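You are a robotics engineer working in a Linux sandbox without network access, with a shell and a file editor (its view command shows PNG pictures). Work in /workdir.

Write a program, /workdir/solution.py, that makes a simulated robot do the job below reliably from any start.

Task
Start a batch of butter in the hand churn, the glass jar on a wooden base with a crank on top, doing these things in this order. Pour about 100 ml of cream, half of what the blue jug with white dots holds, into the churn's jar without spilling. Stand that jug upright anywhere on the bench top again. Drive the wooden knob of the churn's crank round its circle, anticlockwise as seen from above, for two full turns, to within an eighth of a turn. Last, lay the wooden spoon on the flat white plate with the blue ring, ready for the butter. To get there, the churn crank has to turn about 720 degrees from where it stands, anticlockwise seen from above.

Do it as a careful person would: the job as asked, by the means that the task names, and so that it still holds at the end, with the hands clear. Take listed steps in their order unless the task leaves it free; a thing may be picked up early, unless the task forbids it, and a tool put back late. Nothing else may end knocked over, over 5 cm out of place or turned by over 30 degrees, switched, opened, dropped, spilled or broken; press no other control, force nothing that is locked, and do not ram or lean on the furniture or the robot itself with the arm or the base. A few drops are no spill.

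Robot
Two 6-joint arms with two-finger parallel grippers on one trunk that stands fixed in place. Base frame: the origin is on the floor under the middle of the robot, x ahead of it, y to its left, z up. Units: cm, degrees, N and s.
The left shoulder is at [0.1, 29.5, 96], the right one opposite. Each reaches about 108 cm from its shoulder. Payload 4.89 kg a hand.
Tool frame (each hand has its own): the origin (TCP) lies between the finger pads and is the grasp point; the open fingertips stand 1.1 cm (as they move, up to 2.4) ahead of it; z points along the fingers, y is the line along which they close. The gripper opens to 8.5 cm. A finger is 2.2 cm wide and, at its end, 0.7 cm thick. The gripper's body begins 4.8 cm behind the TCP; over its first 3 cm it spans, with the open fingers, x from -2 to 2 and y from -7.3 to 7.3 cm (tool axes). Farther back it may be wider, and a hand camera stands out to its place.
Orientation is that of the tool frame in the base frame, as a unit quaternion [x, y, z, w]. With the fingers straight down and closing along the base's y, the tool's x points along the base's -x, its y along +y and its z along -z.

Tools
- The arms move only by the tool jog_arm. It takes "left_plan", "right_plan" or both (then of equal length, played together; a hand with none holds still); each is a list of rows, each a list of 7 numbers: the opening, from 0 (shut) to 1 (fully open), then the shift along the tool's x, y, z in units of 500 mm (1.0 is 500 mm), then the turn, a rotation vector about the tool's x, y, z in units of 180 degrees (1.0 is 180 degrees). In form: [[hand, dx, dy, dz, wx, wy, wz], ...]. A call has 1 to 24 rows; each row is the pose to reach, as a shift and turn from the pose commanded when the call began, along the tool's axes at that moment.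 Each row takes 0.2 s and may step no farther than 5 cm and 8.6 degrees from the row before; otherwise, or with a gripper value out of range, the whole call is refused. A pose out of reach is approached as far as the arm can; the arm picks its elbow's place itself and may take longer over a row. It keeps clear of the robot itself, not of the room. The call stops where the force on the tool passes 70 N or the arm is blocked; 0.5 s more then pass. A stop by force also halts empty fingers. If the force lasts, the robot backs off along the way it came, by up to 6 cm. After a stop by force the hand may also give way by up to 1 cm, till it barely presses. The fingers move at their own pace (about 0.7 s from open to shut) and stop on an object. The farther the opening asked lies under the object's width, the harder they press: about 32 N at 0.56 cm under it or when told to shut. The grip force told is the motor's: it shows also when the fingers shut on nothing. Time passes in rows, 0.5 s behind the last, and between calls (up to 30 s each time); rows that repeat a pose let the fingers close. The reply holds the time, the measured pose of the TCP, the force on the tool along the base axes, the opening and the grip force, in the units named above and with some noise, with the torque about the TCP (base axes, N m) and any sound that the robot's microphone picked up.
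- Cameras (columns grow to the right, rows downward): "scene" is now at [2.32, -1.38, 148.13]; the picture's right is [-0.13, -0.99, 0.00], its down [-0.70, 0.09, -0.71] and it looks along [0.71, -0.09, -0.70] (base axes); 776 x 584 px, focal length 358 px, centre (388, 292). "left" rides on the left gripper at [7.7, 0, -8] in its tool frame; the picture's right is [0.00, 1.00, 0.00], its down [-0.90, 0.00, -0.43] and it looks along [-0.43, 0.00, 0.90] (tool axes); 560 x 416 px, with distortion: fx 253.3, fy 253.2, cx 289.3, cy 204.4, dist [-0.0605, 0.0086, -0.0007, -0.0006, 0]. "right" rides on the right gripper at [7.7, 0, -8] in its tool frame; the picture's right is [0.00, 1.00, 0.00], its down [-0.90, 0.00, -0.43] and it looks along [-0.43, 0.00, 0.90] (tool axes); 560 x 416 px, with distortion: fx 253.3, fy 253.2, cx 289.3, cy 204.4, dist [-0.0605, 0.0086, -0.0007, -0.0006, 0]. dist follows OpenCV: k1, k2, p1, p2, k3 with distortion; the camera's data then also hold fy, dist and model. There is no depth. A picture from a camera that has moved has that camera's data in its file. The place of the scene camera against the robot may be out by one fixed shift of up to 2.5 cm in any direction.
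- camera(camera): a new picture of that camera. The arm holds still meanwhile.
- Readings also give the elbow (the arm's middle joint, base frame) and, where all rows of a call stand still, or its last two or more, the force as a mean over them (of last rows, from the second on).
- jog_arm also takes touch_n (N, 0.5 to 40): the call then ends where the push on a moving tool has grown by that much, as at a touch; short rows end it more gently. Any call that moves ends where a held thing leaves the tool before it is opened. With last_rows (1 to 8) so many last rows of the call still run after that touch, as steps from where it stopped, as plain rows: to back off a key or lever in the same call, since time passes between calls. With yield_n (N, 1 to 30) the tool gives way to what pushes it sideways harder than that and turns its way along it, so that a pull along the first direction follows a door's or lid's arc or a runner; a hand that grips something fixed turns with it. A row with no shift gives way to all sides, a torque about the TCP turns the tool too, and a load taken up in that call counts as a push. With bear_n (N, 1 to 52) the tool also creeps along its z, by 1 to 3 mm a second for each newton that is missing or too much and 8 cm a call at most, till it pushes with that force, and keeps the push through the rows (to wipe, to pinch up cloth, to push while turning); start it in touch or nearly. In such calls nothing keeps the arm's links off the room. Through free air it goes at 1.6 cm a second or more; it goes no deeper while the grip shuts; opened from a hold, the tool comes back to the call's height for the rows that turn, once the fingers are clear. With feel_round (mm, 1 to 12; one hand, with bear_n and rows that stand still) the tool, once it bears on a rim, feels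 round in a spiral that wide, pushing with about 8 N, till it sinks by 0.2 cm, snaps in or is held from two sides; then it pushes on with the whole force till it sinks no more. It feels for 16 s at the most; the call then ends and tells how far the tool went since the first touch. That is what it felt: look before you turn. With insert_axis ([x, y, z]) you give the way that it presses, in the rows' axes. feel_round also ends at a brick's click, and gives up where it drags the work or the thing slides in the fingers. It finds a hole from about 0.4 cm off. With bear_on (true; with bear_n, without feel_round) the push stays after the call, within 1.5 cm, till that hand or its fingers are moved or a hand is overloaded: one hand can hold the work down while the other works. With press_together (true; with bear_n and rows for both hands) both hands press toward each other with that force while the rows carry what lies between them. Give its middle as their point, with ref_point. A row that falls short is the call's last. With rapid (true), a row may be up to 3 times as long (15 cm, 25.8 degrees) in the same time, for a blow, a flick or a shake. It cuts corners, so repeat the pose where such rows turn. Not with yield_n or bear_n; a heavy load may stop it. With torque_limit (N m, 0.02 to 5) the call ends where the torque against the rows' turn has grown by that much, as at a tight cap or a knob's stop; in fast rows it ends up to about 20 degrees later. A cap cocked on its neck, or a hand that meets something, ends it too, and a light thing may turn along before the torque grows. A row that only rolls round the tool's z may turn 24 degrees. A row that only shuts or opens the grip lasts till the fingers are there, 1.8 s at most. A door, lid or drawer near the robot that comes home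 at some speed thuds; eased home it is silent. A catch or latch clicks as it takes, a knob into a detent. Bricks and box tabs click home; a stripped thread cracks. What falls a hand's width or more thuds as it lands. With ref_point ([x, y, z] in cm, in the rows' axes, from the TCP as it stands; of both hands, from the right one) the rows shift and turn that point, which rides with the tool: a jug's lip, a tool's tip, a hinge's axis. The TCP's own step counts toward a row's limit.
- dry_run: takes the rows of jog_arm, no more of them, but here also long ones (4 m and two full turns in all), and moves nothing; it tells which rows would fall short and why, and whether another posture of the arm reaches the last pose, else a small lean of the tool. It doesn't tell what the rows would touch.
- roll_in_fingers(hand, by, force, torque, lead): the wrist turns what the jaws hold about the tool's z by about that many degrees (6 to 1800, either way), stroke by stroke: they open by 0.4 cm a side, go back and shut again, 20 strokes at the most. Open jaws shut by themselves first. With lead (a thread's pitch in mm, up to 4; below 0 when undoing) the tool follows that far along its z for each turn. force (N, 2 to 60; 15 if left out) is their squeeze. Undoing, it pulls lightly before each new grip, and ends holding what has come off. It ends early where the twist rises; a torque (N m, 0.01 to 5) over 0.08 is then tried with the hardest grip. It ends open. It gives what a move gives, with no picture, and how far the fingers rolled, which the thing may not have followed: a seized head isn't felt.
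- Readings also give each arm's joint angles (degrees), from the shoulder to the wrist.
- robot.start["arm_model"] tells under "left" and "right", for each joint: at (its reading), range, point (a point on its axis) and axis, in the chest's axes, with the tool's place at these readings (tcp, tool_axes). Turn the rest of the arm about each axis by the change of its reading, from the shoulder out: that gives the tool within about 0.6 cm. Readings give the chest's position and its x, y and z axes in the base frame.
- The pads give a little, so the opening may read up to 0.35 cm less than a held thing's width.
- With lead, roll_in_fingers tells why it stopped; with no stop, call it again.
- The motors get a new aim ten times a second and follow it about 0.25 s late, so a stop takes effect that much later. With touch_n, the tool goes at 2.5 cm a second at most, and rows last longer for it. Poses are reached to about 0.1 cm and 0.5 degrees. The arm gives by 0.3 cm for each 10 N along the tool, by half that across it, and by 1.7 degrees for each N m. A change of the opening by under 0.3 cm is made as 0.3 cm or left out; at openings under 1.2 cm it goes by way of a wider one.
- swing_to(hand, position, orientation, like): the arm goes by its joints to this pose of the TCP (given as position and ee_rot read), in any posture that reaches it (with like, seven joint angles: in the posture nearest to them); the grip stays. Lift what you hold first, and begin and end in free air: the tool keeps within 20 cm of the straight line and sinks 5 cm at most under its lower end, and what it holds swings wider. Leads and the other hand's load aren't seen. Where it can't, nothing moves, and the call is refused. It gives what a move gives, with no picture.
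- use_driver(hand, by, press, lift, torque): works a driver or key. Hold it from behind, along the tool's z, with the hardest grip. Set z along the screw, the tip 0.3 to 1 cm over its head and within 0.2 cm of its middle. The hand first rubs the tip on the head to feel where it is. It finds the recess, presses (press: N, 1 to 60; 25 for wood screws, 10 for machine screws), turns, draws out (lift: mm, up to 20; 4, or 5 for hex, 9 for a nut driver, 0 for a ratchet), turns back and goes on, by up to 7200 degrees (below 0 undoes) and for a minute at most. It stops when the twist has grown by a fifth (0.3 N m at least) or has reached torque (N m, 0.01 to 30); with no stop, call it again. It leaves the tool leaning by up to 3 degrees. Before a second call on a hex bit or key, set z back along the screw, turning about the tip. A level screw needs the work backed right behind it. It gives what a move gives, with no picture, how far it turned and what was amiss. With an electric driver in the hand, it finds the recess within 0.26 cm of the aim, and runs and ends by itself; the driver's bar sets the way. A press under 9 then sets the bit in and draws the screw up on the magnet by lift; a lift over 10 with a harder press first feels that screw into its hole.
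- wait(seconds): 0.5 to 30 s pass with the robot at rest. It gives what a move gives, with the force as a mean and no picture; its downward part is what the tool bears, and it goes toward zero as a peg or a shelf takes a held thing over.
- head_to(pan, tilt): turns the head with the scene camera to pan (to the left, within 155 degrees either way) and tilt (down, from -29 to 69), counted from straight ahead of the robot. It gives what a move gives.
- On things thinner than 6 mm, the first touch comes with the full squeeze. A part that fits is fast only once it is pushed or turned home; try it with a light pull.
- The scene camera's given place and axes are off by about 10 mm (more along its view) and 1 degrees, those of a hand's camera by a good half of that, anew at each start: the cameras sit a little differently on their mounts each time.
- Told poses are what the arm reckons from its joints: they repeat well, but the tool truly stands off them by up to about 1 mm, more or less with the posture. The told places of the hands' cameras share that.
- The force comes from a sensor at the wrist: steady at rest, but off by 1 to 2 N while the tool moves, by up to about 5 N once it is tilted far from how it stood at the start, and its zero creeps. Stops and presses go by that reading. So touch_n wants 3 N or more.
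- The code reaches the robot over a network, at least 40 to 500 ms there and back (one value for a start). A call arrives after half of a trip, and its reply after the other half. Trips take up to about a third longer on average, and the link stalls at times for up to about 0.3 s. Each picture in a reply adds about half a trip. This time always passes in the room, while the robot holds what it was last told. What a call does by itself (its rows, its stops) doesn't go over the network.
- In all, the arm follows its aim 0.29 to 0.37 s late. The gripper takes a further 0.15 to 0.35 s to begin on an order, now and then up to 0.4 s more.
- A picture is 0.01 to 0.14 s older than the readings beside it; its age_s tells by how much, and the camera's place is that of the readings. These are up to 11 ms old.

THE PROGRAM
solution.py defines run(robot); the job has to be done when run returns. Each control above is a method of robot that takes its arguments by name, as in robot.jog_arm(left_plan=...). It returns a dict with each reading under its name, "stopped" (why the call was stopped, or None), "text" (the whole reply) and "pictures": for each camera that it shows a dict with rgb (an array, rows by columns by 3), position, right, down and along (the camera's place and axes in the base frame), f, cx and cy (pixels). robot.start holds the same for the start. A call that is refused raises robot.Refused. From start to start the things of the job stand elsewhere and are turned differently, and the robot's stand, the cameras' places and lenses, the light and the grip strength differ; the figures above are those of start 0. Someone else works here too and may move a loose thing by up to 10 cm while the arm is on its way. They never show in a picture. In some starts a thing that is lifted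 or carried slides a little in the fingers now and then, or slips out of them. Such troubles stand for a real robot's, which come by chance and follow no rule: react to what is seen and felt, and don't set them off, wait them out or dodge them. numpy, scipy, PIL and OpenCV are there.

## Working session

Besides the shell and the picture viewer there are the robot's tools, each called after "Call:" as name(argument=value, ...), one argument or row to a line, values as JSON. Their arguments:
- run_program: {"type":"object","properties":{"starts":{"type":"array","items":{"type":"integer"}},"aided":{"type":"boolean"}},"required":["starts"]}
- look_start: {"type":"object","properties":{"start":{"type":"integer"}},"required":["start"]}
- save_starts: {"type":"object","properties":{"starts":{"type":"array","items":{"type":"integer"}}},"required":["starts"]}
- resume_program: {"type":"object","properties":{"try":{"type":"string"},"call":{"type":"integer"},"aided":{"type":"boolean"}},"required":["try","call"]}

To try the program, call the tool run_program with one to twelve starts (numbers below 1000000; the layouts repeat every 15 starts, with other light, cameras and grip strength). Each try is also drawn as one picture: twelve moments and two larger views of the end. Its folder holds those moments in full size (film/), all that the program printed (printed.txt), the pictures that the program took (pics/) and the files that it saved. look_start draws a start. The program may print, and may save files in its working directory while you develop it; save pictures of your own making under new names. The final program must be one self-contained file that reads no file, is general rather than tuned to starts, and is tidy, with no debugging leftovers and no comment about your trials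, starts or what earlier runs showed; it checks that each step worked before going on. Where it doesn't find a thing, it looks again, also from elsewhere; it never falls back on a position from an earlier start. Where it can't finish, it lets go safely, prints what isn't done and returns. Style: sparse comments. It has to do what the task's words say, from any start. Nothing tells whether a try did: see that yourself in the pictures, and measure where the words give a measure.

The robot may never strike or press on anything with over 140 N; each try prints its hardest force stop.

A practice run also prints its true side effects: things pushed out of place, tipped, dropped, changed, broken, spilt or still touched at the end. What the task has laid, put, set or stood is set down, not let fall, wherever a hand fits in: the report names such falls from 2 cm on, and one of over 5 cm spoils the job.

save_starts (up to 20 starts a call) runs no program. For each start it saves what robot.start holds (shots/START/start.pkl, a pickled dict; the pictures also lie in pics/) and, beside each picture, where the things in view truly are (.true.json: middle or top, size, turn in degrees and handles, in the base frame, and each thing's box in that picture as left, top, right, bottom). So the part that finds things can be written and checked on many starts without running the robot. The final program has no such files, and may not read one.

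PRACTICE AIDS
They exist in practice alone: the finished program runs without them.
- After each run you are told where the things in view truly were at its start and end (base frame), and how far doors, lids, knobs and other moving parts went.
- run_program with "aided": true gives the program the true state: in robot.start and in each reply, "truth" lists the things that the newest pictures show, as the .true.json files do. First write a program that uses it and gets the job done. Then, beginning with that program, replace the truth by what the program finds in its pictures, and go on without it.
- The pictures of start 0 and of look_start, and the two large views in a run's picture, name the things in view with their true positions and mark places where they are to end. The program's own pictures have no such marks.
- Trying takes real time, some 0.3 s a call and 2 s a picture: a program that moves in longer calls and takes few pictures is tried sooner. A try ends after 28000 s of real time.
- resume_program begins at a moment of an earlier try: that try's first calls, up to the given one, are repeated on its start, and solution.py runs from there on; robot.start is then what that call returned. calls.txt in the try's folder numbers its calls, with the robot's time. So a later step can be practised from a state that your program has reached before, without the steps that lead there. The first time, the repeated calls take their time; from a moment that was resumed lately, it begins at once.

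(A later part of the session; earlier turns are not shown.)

View /workdir/v/m0.png

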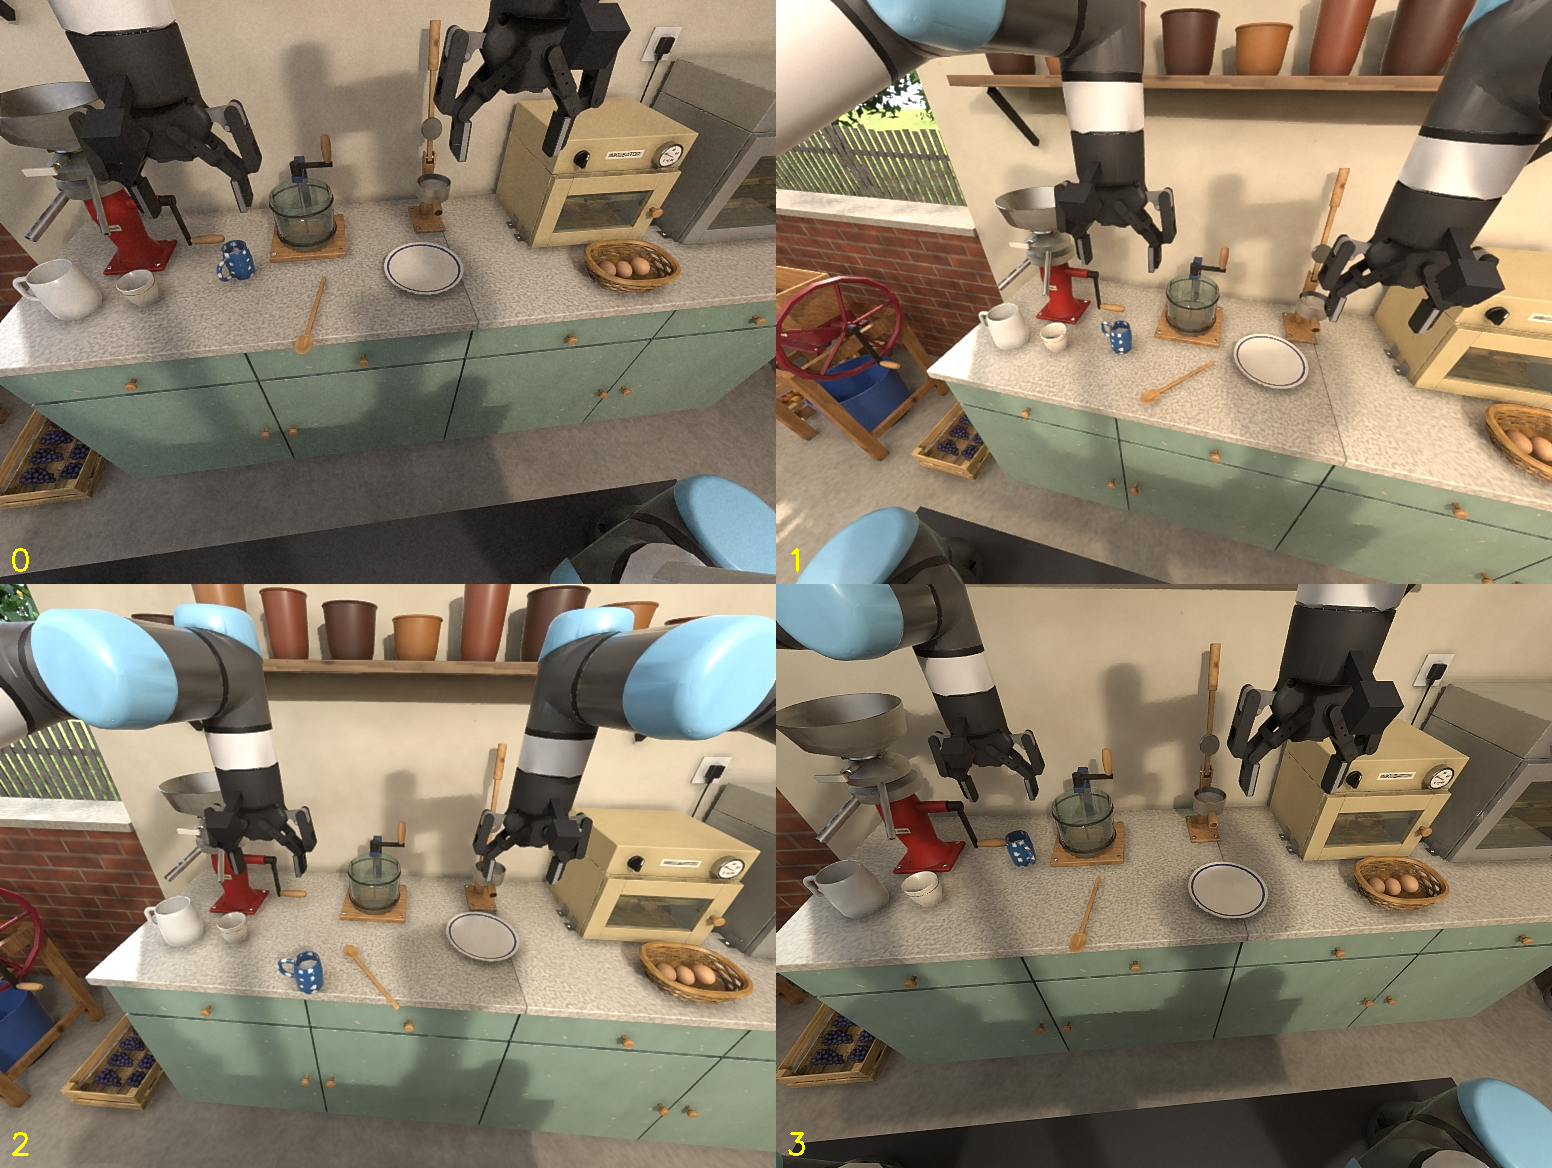

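View /workdir/v/m4.png

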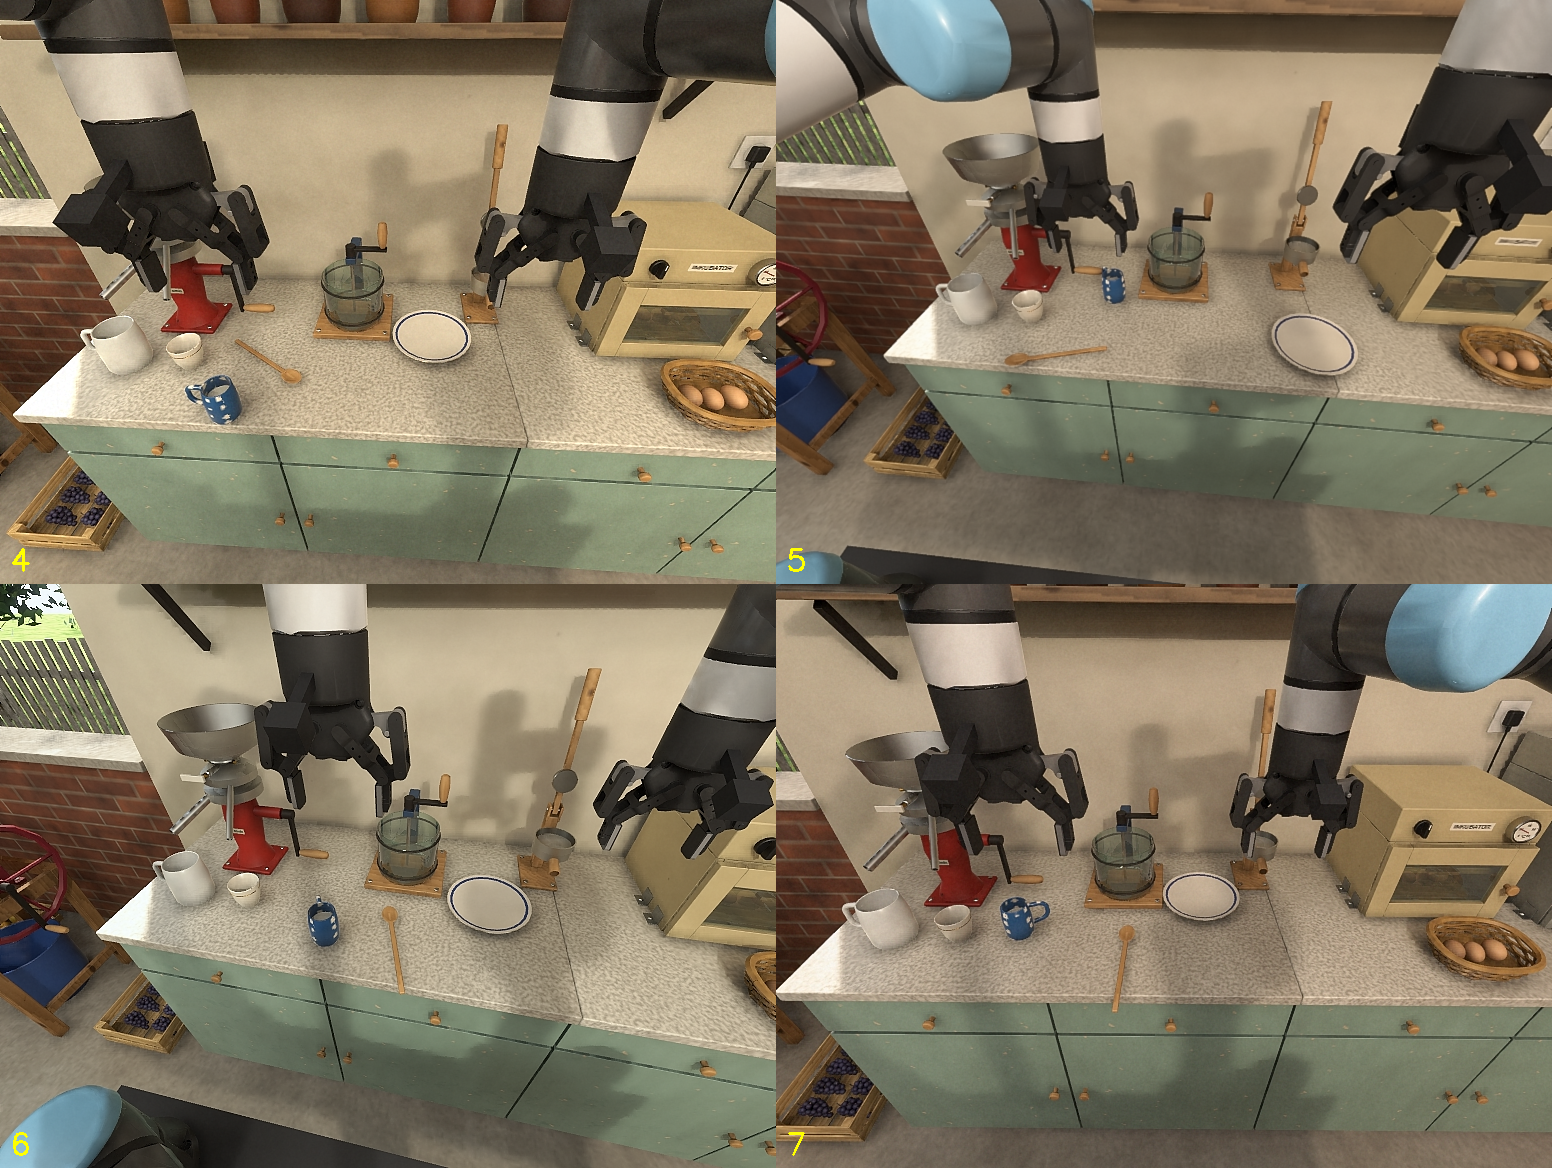

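View /workdir/v/m8.png

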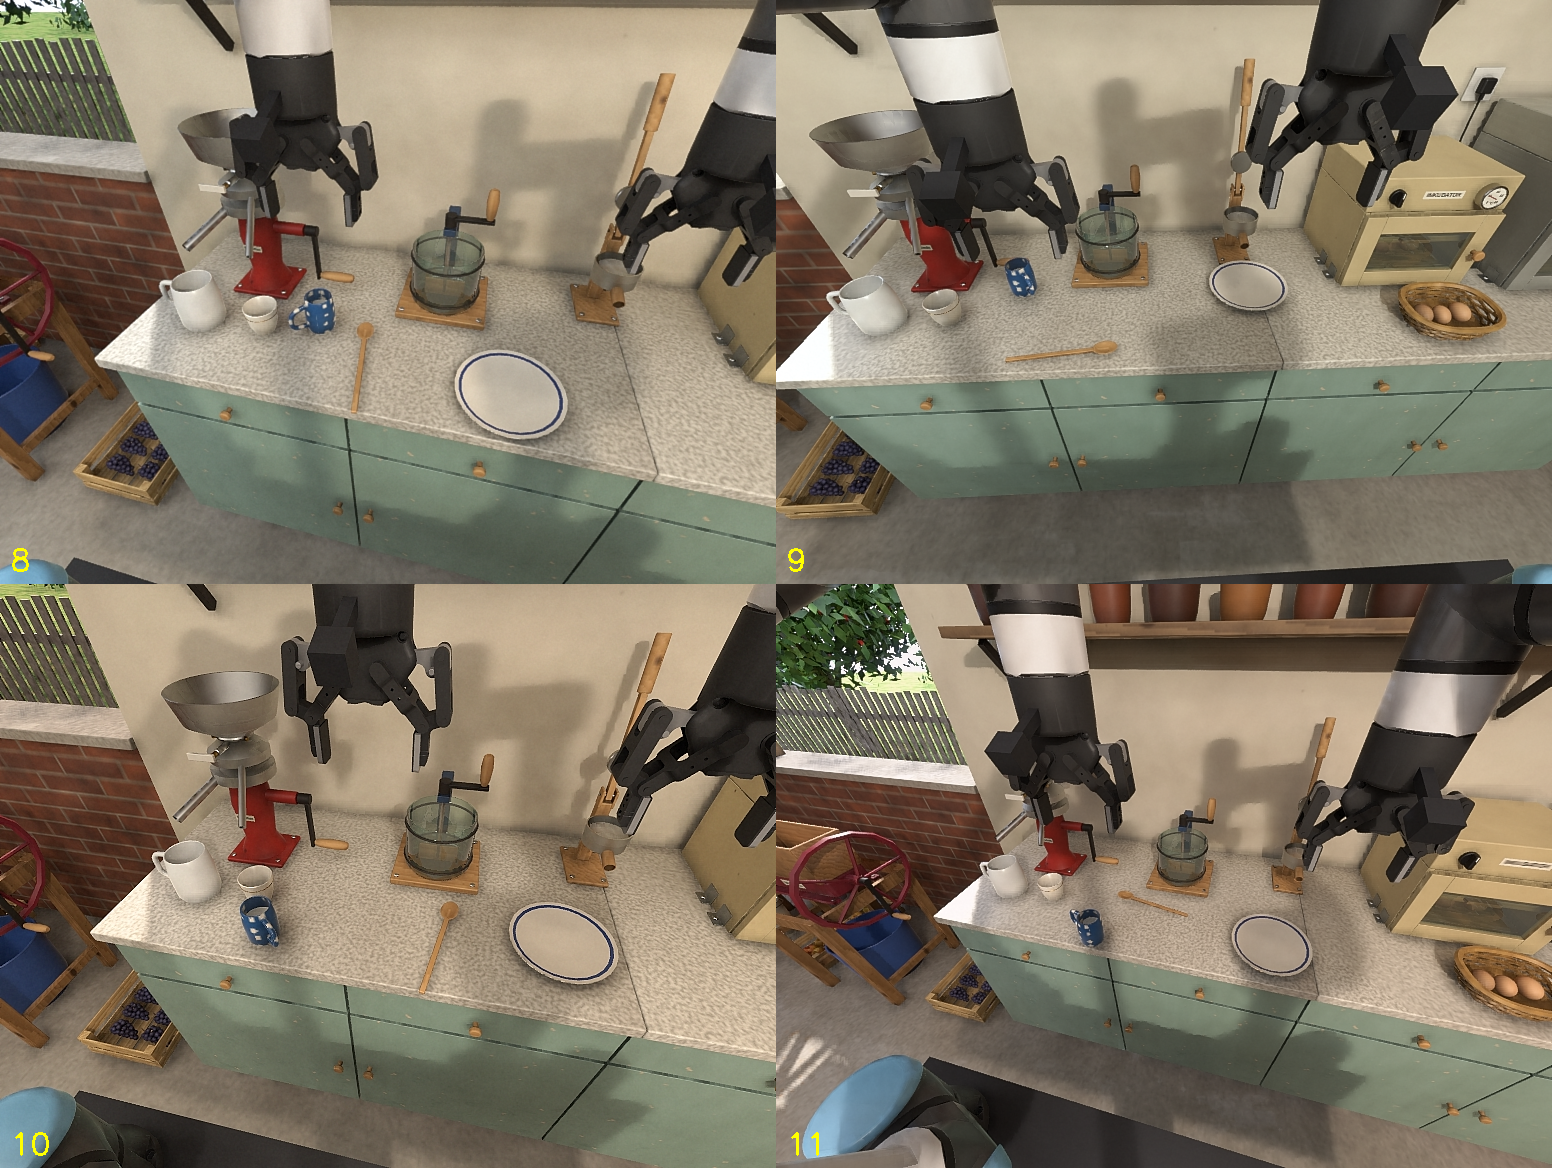

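View /workdir/v/m12.png

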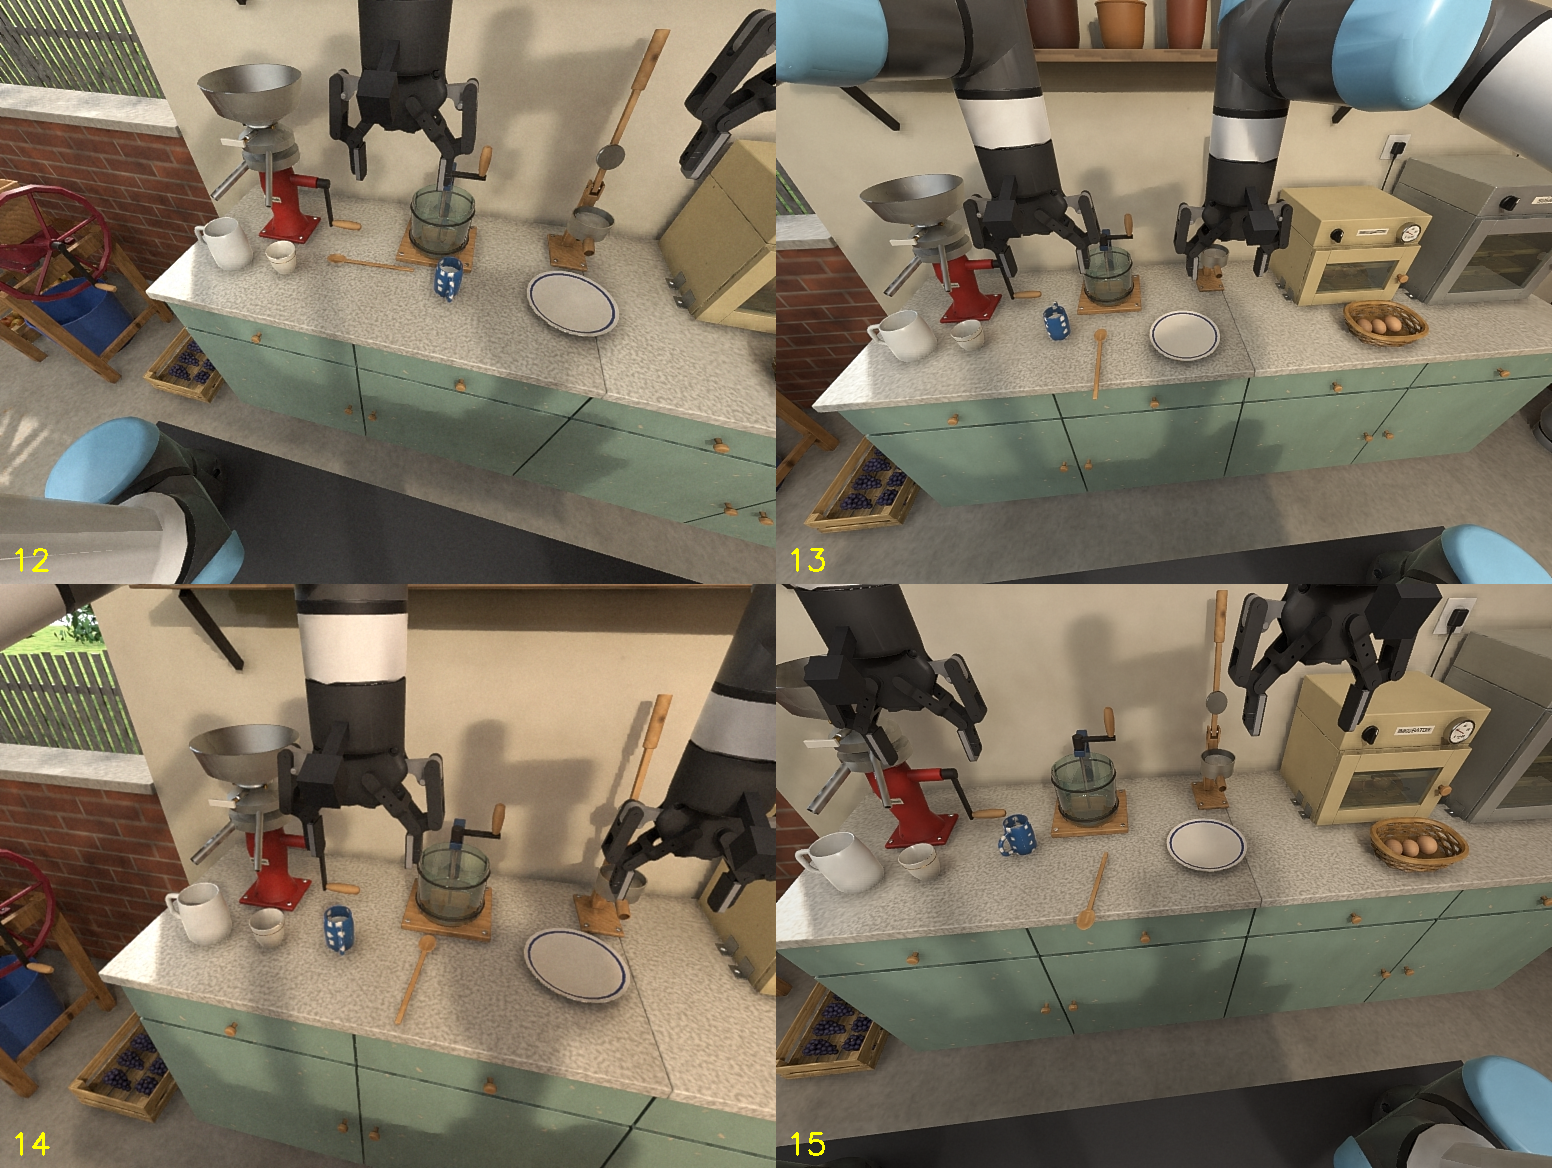

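```bash
cd /workdir; cat > base.py <<'EOF'
import numpy as np
import cv2
from scipy.spatial.transform import Rotation as Rot

UP = np.array([0.0, 0.0, 1.0])


def unit(v):
    v = np.asarray(v, float)
    return v / np.linalg.norm(v)


def heading(deg):
    return np.array([np.cos(np.radians(deg)), np.sin(np.radians(deg)), 0.0])


def turn(axis, deg):
    return Rot.from_rotvec(unit(axis) * np.radians(deg)).as_matrix()


def aim(azimuth, pitch):
    """Tool axes for fingers that point along azimuth, pitch degrees down, camera on top."""
    h, s, c = heading(azimuth), np.sin(np.radians(pitch)), np.cos(np.radians(pitch))
    z, x = h * c - UP * s, h * s + UP * c
    return np.column_stack([x, np.cross(z, x), z])


class Chain:
    JOINTS = [0, 1, 3, 4, 5, 6]

    def __init__(self, model, chest):
        j = self.JOINTS
        self.at = np.array(model["at"], float)[j]
        self.range = np.array(model["range"], float)[j]
        self.point = np.array(model["point"], float)[j] + chest
        self.axis = np.array([unit(model["axis"][i]) for i in j])
        self.tcp = np.array(model["tcp"], float) + chest
        self.axes = Rot.from_matrix(np.array(model["tool_axes"]).T).as_matrix()

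    def forward(self, q):
        R, t, pts, axs = np.eye(3), np.zeros(3), [], []
        steps = Rot.from_rotvec(self.axis * np.radians(q - self.at)[:, None]).as_matrix()
        for p, a, S in zip(self.point, self.axis, steps):
            pts.append(R @ p + t)
            axs.append(R @ a)
            t = t + R @ (p - S @ p)
            R = R @ S
        return R @ self.tcp + t, R @ self.axes, np.array(pts), np.array(axs)

    def inverse(self, p, R, q, iters=40):
        q = np.array(q, float)
        for _ in range(iters):
            pc, Rc, pts, axs = self.forward(q)
            e = np.r_[p - pc, 30 * Rot.from_matrix(R @ Rc.T).as_rotvec()]
            if np.linalg.norm(e) < 0.02:
                return q
            J = np.vstack([np.cross(axs, pc - pts).T, 30 * axs.T])
            d = np.degrees(np.linalg.solve(J.T @ J + 0.5 * np.eye(6), J.T @ e))
            q = np.clip(q + d * min(1, 20 / np.abs(d).max()), self.range[:, 0], self.range[:, 1])
        return None
EOF
cat > kin1.py <<'EOF'
from base import *
import pickle
d=pickle.load(open('shots/0/start.pkl','rb'))
C=Chain(d['arm_model']['left'],np.array(d['chest position']))
np.set_printoptions(precision=1,suppress=True,linewidth=150)
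for s in range(1,4):
    e=pickle.load(open(f'shots/{s}/start.pkl','rb'))
    q=np.array(e['left_joint angles'])[C.JOINTS]
    p,R,pts,axs=C.forward(q); print(p,e['left_position'],q)
print(C.forward(np.zeros(6)))
rng=np.random.default_rng(0)
def allik(p,R):
    out=[]
    for i in range(60):
        q=C.inverse(np.array(p,float),R,rng.uniform(C.range[:,0],C.range[:,1]),60)
        if q is not None and not any(np.abs(q-o).max()<3 for o in out): out.append(q)
    return out
for p,az,pi in [((70,30,85),0,30),((70,30,85),-40,30),((70,30,85),40,30),((70,30,85),0,90),((101.5,10,109),-20,0),((101.5,10,109),-20,20),((101.5,10,109),-20,40),((101.5,5,109),-20,20),((84.5,10,109),-20,20),((55,30,85),0,30)]:
    print(p,az,pi)
    for q in allik(p,aim(az,pi)): print('   ',q, C.forward(q)[2][2:5].ravel())
EOF
python kin1.py
```

```text
[ 35.6  15.5 131.3] [35.59, 15.51, 131.29] [ 22.1 -10.3  73.5  63.2  90.   22.1]
[ 42.9  20.2 124.5] [42.94, 20.2, 124.58] [12.3 -9.4 83.4 74.  90.  12.3]
[ 52.1  20.6 119.9] [52.11, 20.63, 119.94] [ 9.6  0.3 81.4 81.7 90.   9.6]
(array([ 16. ,   4.4, 177.7]), array([[-1., -0., -0.],
       [ 0., -0., -1.],
       [ 0., -1.,  0.]]), array([[  6. ,  42. ,  96. ],
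       [  6. ,  28.2,  96. ],
       [  6. ,  41.3, 138.5],
       [  6. ,  41.3, 177.7],
       [  6. ,  28.6, 177.7],
       [ 16. ,  18.6, 177.7]]), array([[ 0.,  0., -1.],
       [ 0.,  1.,  0.],
       [ 0.,  1., -0.],
       [-0., -1.,  0.],
       [ 1., -0.,  0.],
       [ 0.,  1., -0.]]))
(70, 30, 85) 0 30
    [ -1.9  28.  107.1  15.  -88.4  -1. ] [ 25.9  41.9 133.5  53.6  42.9 105.8  54.   30.2 105.8]
(70, 30, 85) -40 30
    [-18.   35.6  97.3  -4.5 -42.7 -38.7] [ 29.7  49.  130.5  57.   57.8 103.9  61.   45.7 103.9]
    [-18.   41.1 122.9 206.6  42.8 141.3] [ 32.8  49.9 128.   43.   53.3  90.3  46.9  41.2  90.3]
(70, 30, 85) 40 30
    [  13.7   45.2  111.6  202.5  134.2 -145.8] [ 35.1  34.2 125.9  50.2  30.5  89.9  47.2  18.2  89.9]
    [  13.7   41.6   85.2   -7.4 -134.2   34.2] [ 33.2  34.6 127.8  63.7  27.2 104.3  60.7  14.9 104.3]
(70, 30, 85) 0 90
(101.5, 10, 109) -20 0
    [-151.9  -87.7   30.6  212.9   81.9   -0. ] [ 43.8  22.6  97.7  72.8   7.1 119.   78.8  18.3 119. ]
    [  8.   58.3  30.6  -1.  -78.   -0. ] [ 41.7  36.3 118.3  80.5  30.9 119.   78.8  18.3 119. ]
(101.5, 10, 109) -20 20
(101.5, 10, 109) -20 40
    [  8.8  56.6  36.9 143.   81.4 172.7] [ 40.9  35.9 119.4  79.6  29.9 117.   77.7  17.3 117. ]
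(101.5, 5, 109) -20 20
(84.5, 10, 109) -20 20
    [ 10.5  36.1  59.3 -14.9 -81.1  -3.3] [ 30.5  36.7 130.3  68.8  29.6 126.7  66.5  17.2 126.7]
(55, 30, 85) 0 30
    [ -2.9  12.7 131.2  23.9 -87.5  -1.5] [ 15.3  41.8 137.4  38.4  42.9 105.8  39.   30.3 105.8]
```

```bash
cd /workdir; cat > arm.py <<'EOF'


class Arm:
    def __init__(self, robot, side):
        self.robot, self.side = robot, side
        self.chain = Chain(robot.start["arm_model"][side], np.array(robot.start["chest position"]))
        self.take(robot.start, True)
        self.opening = min(1.0, self.width / 8.5)

    def take(self, reply, reset=False):
        s = self.side
        self.reply = reply
        self.at = np.array(reply[s + "_position"], float)
        self.axes = Rot.from_quat(reply[s + "_ee_rot"]).as_matrix()
        self.q = np.array(reply[s + "_joint angles"], float)[Chain.JOINTS]
        self.width = reply[s + "_grip_width"]
        self.force = np.array(reply[s + "_force"], float)
        self.torque = np.array(reply[s + "_wrist_torque"], float)
        if reset or reply.get("stopped"):
            self.p, self.R = self.at.copy(), self.axes.copy()
        return reply

    def play(self, poses, **options):
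        for i in range(0, len(poses), 24):
            part = poses[i:i + 24]
            rows = [[self.opening, *(self.R.T @ (p - self.p) / 50),
                     *(Rot.from_matrix(self.R.T @ R).as_rotvec() / np.pi)] for p, R in part]
            reply = self.robot.jog_arm(**{self.side + "_plan": np.array(rows).tolist()}, **options)
            self.p, self.R = part[-1]
            self.take(reply)
            if reply["stopped"]:
                return False
        return True

    def line(self, p, R=None, step=3.0, swing=6.0):
        p = np.array(p, float)
        R = self.R if R is None else R
        w = Rot.from_matrix(R @ self.R.T).as_rotvec()
        n = int(np.ceil(max(np.linalg.norm(p - self.p) / step, np.degrees(np.linalg.norm(w)) / swing, 1)))
        return [(self.p + (p - self.p) * k / n, Rot.from_rotvec(w * k / n).as_matrix() @ self.R) for k in range(1, n + 1)]

    def move(self, p, R=None, step=3.0, swing=6.0, **options):
        return self.play(self.line(p, R, step, swing), **options)

    def grip(self, opening):
        self.opening = opening
        self.play([(self.p, self.R)] * 2)

    def swing(self, p, R, q):
        like = [q[0], q[1], 0.0, *q[2:]]
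        r = self.robot.swing_to(hand=self.side, position=[float(v) for v in p], orientation=Rot.from_matrix(R).as_quat().tolist(), like=[float(v) for v in like])
        self.take(r, True)

    def look(self):
        return self.take(self.robot.camera(camera=self.side))["pictures"][self.side]
EOF
cat > ex1.py <<'EOF'


import pickle
def run(robot):
    np.set_printoptions(precision=2,suppress=True,linewidth=150)
    T={t['name']:t for t in robot.start['truth']} if isinstance(robot.start['truth'],list) else None
    print(robot.start['truth'])
    L=Arm(robot,'left')
    p=np.array([50,25,118.]);R=aim(0,50)
    q=L.chain.inverse(p,R,[0,0,100,15,-88,0]); print(q)
    try:
        L.swing(p,R,q)
    except robot.Refused as e:
        print('refused',e); return
    print(L.reply['text']); print(L.reply.keys())
    L.look()
    print(L.reply['text']); print(L.reply.keys())
    jug=np.array(T['coffee bean jug']['centre']); ch=np.array(T['churn jar']['centre'])
    def view(t,az,pitch,d):
        R=aim(az,pitch-25.5)
        al=heading(az)*np.cos(np.radians(pitch))-UP*np.sin(np.radians(pitch))
        cam=t-al*d
        ok=L.move(cam-R@np.array([7.7,0,-8]),R,4,8)
        print(ok,L.at,L.p,L.q,L.force,L.reply.keys(), list(L.reply.get('pictures',{})))
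        L.look()
    view(jug+[0,0,3],0,60,24)
    view(jug+[0,0,4],0,88,22)
    view(jug+[0,0,0],-20,40,25)
    view(ch+[0,0,8],-20,45,34)
    view(ch+[0,0,8],-20,70,32)
    view(ch+[0,0,10],-20,25,32)
    view(ch+[0,0,10],-50,30,34)
    view(np.array(T['butter spoon']['centre']),-20,80,30)
    for i in range(5):
        r=robot.wait(seconds=2); print(r['left_force'],r['left_wrist_torque'],r['time'])
    print(r['text'])
EOF
cat base.py arm.py ex1.py > solution.py
```

```text
(no output)
```

Call:
run_program(
  starts=[0],
  aided=true,
)

```text
start 0: the program crashed; ended at 5 s after 2 calls; force stops 0; side effects: none; picture: runs/002_start0/film.png
truly, at the start (base frame, cm): coffee bean jug middle [78.8, 29.0, 84.5], turned 155.0 degrees; churn jar middle [93.0, 10.0, 89.3], turned -90.0 degrees; dairy bench top [84.0, -32.0, 80.0], turned -90.0 degrees; churn crank middle [93.0, 6.9, 98.8], turned to 0.0 degrees (shut 0.0, open 360.0); butter spoon middle [63.1, 8.0, 80.4], turned 169.0 degrees; plate middle [75.3, -22.1, 81.2], turned -110.0 degrees
truly, at the end (base frame, cm): coffee bean jug middle [78.8, 29.0, 84.5], turned 155.0 degrees; churn jar middle [93.0, 10.0, 89.3], turned -90.0 degrees; dairy bench top [84.0, -32.0, 80.0], turned -90.0 degrees; churn crank middle [93.0, 6.9, 98.8], turned to 0.0 degrees (shut 0.0, open 360.0); butter spoon middle [63.1, 8.0, 80.4], turned 169.0 degrees; plate middle [75.3, -22.1, 81.2], turned -110.0 degrees
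truly, parts that move: churn crank turns from 0 (shut) to 360 (open) degrees: 0 at the start, 0 to 0 on the way, 0 at the end
tre': [93.0, 10.0, 89.3], 'size': [17.0, 17.0, 15.0], 'yaw': -90.0, 'tilt': 0, 'foot_top_z': [81.8, 96.8]}, {'name': 'dairy bench', 'top': [84.0, -32.0, 80.0], 'size': [224.0, 54.0], 'yaw': -90.0}, {'name': 'churn crank', 'centre': [93.0, 6.9, 98.8], 'handles': [[93.0, 1.5, 109.0]], 'moves': 'turns', 'axis': [0.0, 0.0, 1.0], 'pivot': [93.0, 10.0, 102.3], 'now': 0.0, 'shut_open': [0.0, 360.0]}, {'name': 'butter spoon', 'centre': [63.1, 8.0, 80.4], 'size': [26.0, 4.2, 0.8], 'yaw': 169.0, 'tilt': 0, 'foot_top_z': [80.0, 80.8]}, {'name': 'plate', 'centre': [75.3, -22.1, 81.2], 'size': [22.0, 22.0, 2.4], 'yaw': -110.0, 'tilt': 0, 'foot_top_z': [80.0, 82.4]}]
[  6.98  -1.26  84.73 -56.75 -94.47   5.35]
time: 4.5
left_position: [49.99, 24.99, 118.02]
left_ee_rot: [0.939, -0.002, 0.343, 0.001]
left_force: [-0.3, 0.4, -0.2]
left_wrist_torque: [-0.04, -0.04, -0.07]
left_grip_width: 8.53
left_gripper_force: 0.1
left_joint angles: [6.9, -1.4, 0.0, 84.9, -56.5, -94.2, 5.1]
left_elbow: [4.91, 41.4, 138.48]
right_position: [34.11, -18.52, 132.57]
right_ee_rot: [0.001, 1.0, 0.001, 0.0]
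right_force: [-0.5, -0.1, 0.5]
right_wrist_torque: [0.02, -0.07, 0.0]
right_grip_width: 8.53
right_gripper_force: 0.1
right_joint angles: [18.3, -13.5, 0.0, 73.8, 60.2, 89.9, 18.4]
right_elbow: [-3.69, -44.5, 137.28]
chest position: [-0.02, -0.01, 95.99]
chest axes: [[1.0, 0.0, 0.0], [0.0, 1.0, 0.0], [0.0, 0.0, 1.0]]
head pan, tilt: [-7.2, 44.7]
dict_keys(['stopped', 'text', 'time', 'left_position', 'left_ee_rot', 'left_force', 'left_wrist_torque', 'left_grip_width', 'left_gripper_force', 'left_joint angles', 'left_elbow', 'right_position', 'right_ee_rot', 'right_force', 'right_wrist_torque', 'right_grip_width', 'right_gripper_force', 'right_joint angles', 'right_elbow', 'chest position', 'chest axes', 'head pan, tilt', 'truth', 'pictures'])
Traceback (most recent call last):
  File "solution.py", line 131, in run
    L.look()
    ~~~~~~^^
  File "solution.py", line 115, in look
    return self.take(self.robot.camera(camera=self.side))["pictures"][self.side]
           ~~~~~~~~~^^^^^^^^^^^^^^^^^^^^^^^^^^^^^^^^^^^^^
  File "solution.py", line 73, in take
    self.at = np.array(reply[s + "_position"], float)
                       ~~~~~^^^^^^^^^^^^^^^^^
KeyError: 'left_position'
```

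```bash
cd /workdir; sed -i 's/return self.take(self.robot.camera(camera=self.side))\["pictures"\]\[self.side\]/return self.robot.camera(camera=self.side)["pictures"][self.side]/' arm.py
python - <<'EOF'
s=open('ex1.py').read()
s=s.replace("    print(robot.start['truth'])\n","").replace("    print(L.reply['text']); print(L.reply.keys())\n    L.look()\n    print(L.reply['text']); print(L.reply.keys())\n","    r=robot.camera(camera='left'); print(r.keys(), r['text'])\n").replace("L.reply.keys(), ","")
open('ex1.py','w').write(s)
EOF
cat base.py arm.py ex1.py > solution.py
```

```text
(no output)
```

Call:
run_program(
  starts=[0],
  aided=true,
)

```text
start 0: the program ran to its end; ended at 34 s after 23 calls; force stops 0; side effects: none; picture: runs/003_start0/film.png
truly, at the start (base frame, cm): coffee bean jug middle [78.8, 29.0, 84.5], turned 155.0 degrees; churn jar middle [93.0, 10.0, 89.3], turned -90.0 degrees; dairy bench top [84.0, -32.0, 80.0], turned -90.0 degrees; churn crank middle [93.0, 6.9, 98.8], turned to 0.0 degrees (shut 0.0, open 360.0); butter spoon middle [63.1, 8.0, 80.4], turned 169.0 degrees; plate middle [75.3, -22.1, 81.2], turned -110.0 degrees
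truly, at the end (base frame, cm): coffee bean jug middle [78.8, 29.0, 84.5], turned 155.0 degrees; churn jar middle [93.0, 10.0, 89.3], turned -90.0 degrees; dairy bench top [84.0, -32.0, 80.0], turned -90.0 degrees; churn crank middle [93.0, 6.9, 98.8], turned to 0.0 degrees (shut 0.0, open 360.0); butter spoon middle [63.1, 8.0, 80.4], turned 169.0 degrees; plate middle [75.3, -22.1, 81.2], turned -110.0 degrees; second dairy drawer middle [76.0, -3.2, 66.9], slid to -0.0 (shut 0.0, open 37.4)
truly, parts that move: churn crank turns from 0 (shut) to 360 (open) degrees: 0 at the start, 0 to 0 on the way, 0 at the end; separator crank turns from 0 (shut) to 360 (open) degrees: 0 at the start, 0 to 0 on the way, 0 at the end; separator cock turns from 0 (shut) to 90 (open) degrees: 0 at the start, 0 to 0 on the way, 0 at the end; first dairy drawer slides from 0 (shut) to 374 (open) mm: -0 at the start, -0 to -0 on the way, -0 at the end; second dairy drawer slides from 0 (shut) to 374 (open) mm: -0 at the start, -0 to -0 on the way, -0 at the end
[  6.98  -1.26  84.73 -56.75 -94.47   5.35]
dict_keys(['stopped', 'text', 'taken', 'truth', 'pictures']) taken
True [68.99 29.13 97.32] [69.03 29.   97.41] [ -0.5  18.3  97.5  -8.9 -89.8  -0.3] [-0.2  0.2 -0.2] []
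True [74.82 29.11 99.74] [74.9  29.   99.84] [ -0.4  39.9  54.1 -58.4 -90.1  -0.2] [-0.9 -0.2 -0.8] []
True [66.19 33.71 91.05] [66.27 33.56 91.11] [-19.8  18.2 120.9  30.3 -52.2 -11.9] [ 1.3 -0.3 -0.1] []
True [ 75.07  16.63 111.38] [ 75.08  16.52 111.41] [  5.2  19.1  81.5  -9.6 -76.6  -4.9] [ 1.  -0.2 -0.4] []
True [ 82.16  14.11 115.57] [ 83.01  13.64 116.27] [  8.   50.   16.1 -66.4 -81.4  -7.9] [ 0.5 -0.1 -0.4] []
True [ 72.94  17.41 104.15] [ 73.33  17.16 105.19] [  4.   18.3 108.7  40.3 -74.4   1. ] [ 2.8 -0.4 -0.6] []
True [ 78.29  27.2  106.96] [ 78.81  26.91 108.  ] [-17.3  28.2  85.3  17.8 -23.5  -6.4] [ 2.3 -1.3 -0.5] []
True [56.54 10.41 97.31] [56.68 10.34 98.96] [ 18.7  19.3  91.1 -31.2 -89.3  -0.9] [-0.3  0.3  0.1] []
[-0.1, 0.4, 0.2] [-0.04, 0.03, -0.05] 23.9
[-0.3, 0.7, 0.1] [-0.07, 0.0, -0.06] 26.5
[-0.2, 0.6, 0.0] [-0.07, 0.02, -0.07] 29.0
[0.0, 0.2, -0.2] [-0.03, 0.01, -0.03] 31.6
[-0.1, 0.4, 0.0] [-0.05, 0.01, -0.05] 34.2
time: 34.2
left_position: [56.57, 10.4, 97.3]
left_ee_rot: [0.93, -0.163, 0.324, 0.057]
left_force: [-0.1, 0.4, 0.0]
left_mean force: [-0.05, 0.51, 0.03]
left_wrist_torque: [-0.05, 0.01, -0.05]
left_grip_width: 8.53
left_gripper_force: 0.1
left_joint angles: [18.7, 19.3, 0.0, 91.0, -31.3, -89.2, -0.9]
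left_elbow: [19.1, 36.8, 136.1]
right_position: [34.11, -18.52, 132.57]
right_ee_rot: [0.001, 1.0, 0.001, -0.001]
right_force: [-0.3, 0.2, -0.1]
right_mean force: [-0.19, 0.03, -0.09]
right_wrist_torque: [-0.01, -0.03, -0.01]
right_grip_width: 8.53
right_gripper_force: 0.0
right_joint angles: [18.3, -13.5, 0.0, 73.8, 60.2, 89.9, 18.4]
right_elbow: [-3.69, -44.5, 137.28]
chest position: [-0.02, -0.01, 95.99]
chest axes: [[1.0, 0.0, 0.0], [0.0, 1.0, 0.0], [0.0, 0.0, 1.0]]
head pan, tilt: [-7.2, 44.7]
```

```bash
cd /workdir; ls runs/003_start0 runs/003_start0/pics; cat runs/003_start0/calls.txt | cut -c1-250; cat > mont.py <<'EOF'
import cv2,numpy as np,sys
def mont(files,out,cols=2,scale=1.0):
    ims=[cv2.imread(f) if isinstance(f,str) else f for f in files]
    ims=[cv2.resize(i,None,fx=scale,fy=scale,interpolation=cv2.INTER_CUBIC if scale>1 else cv2.INTER_AREA) for i in ims]
    h=max(i.shape[0] for i in ims);w=max(i.shape[1] for i in ims)
    rows=(len(ims)+cols-1)//cols
    M=np.zeros((rows*h,cols*w,3),np.uint8)
    for k,i in enumerate(ims):
        M[k//cols*h:k//cols*h+i.shape[0],k%cols*w:k%cols*w+i.shape[1]]=i
    cv2.imwrite(out,M)
if __name__=='__main__':
    mont(sys.argv[4:],sys.argv[1],int(sys.argv[2]),float(sys.argv[3]))
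EOF
F=($(ls runs/003_start0/pics/*left.png)); echo ${F[@]}; python mont.py v/a.png 2 1.4 ${F[@]: -8:4};  python mont.py v/b.png 2 1.4 ${F[@]: -4:4}
```

```text
runs/003_start0:
calls.txt
film
film.png
pics
printed.txt
solution.py

runs/003_start0/pics:
000_left.json
000_left.png
000_right.json
000_right.png
000_scene.json
000_scene.png
002_left.json
002_left.png
005_left.json
005_left.png
007_left.json
007_left.png
009_left.json
009_left.png
012_left.json
012_left.png
014_left.json
014_left.png
016_left.json
016_left.png
019_left.json
019_left.png
021_left.json
021_left.png
1 4.5 s swing_to
2 4.6 s camera
3 7.0 s jog_arm
4 7.1 s camera
5 8.7 s jog_arm
6 8.7 s camera
7 10.9 s jog_arm
8 11.0 s camera
9 13.2 s jog_arm
10 13.2 s camera
11 14.9 s jog_arm
12 15.0 s camera
13 17.1 s jog_arm
14 17.2 s camera
15 18.8 s jog_arm
16 18.8 s camera
17 21.2 s jog_arm
18 21.3 s camera
19 23.9 s wait
20 26.5 s wait
21 29.0 s wait
22 31.6 s wait
23 34.2 s wait
runs/003_start0/pics/000_left.png runs/003_start0/pics/002_left.png runs/003_start0/pics/005_left.png runs/003_start0/pics/007_left.png runs/003_start0/pics/009_left.png runs/003_start0/pics/012_left.png runs/003_start0/pics/014_left.png runs/003_start0/pics/016_left.png runs/003_start0/pics/019_left.png runs/003_start0/pics/021_left.png
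```

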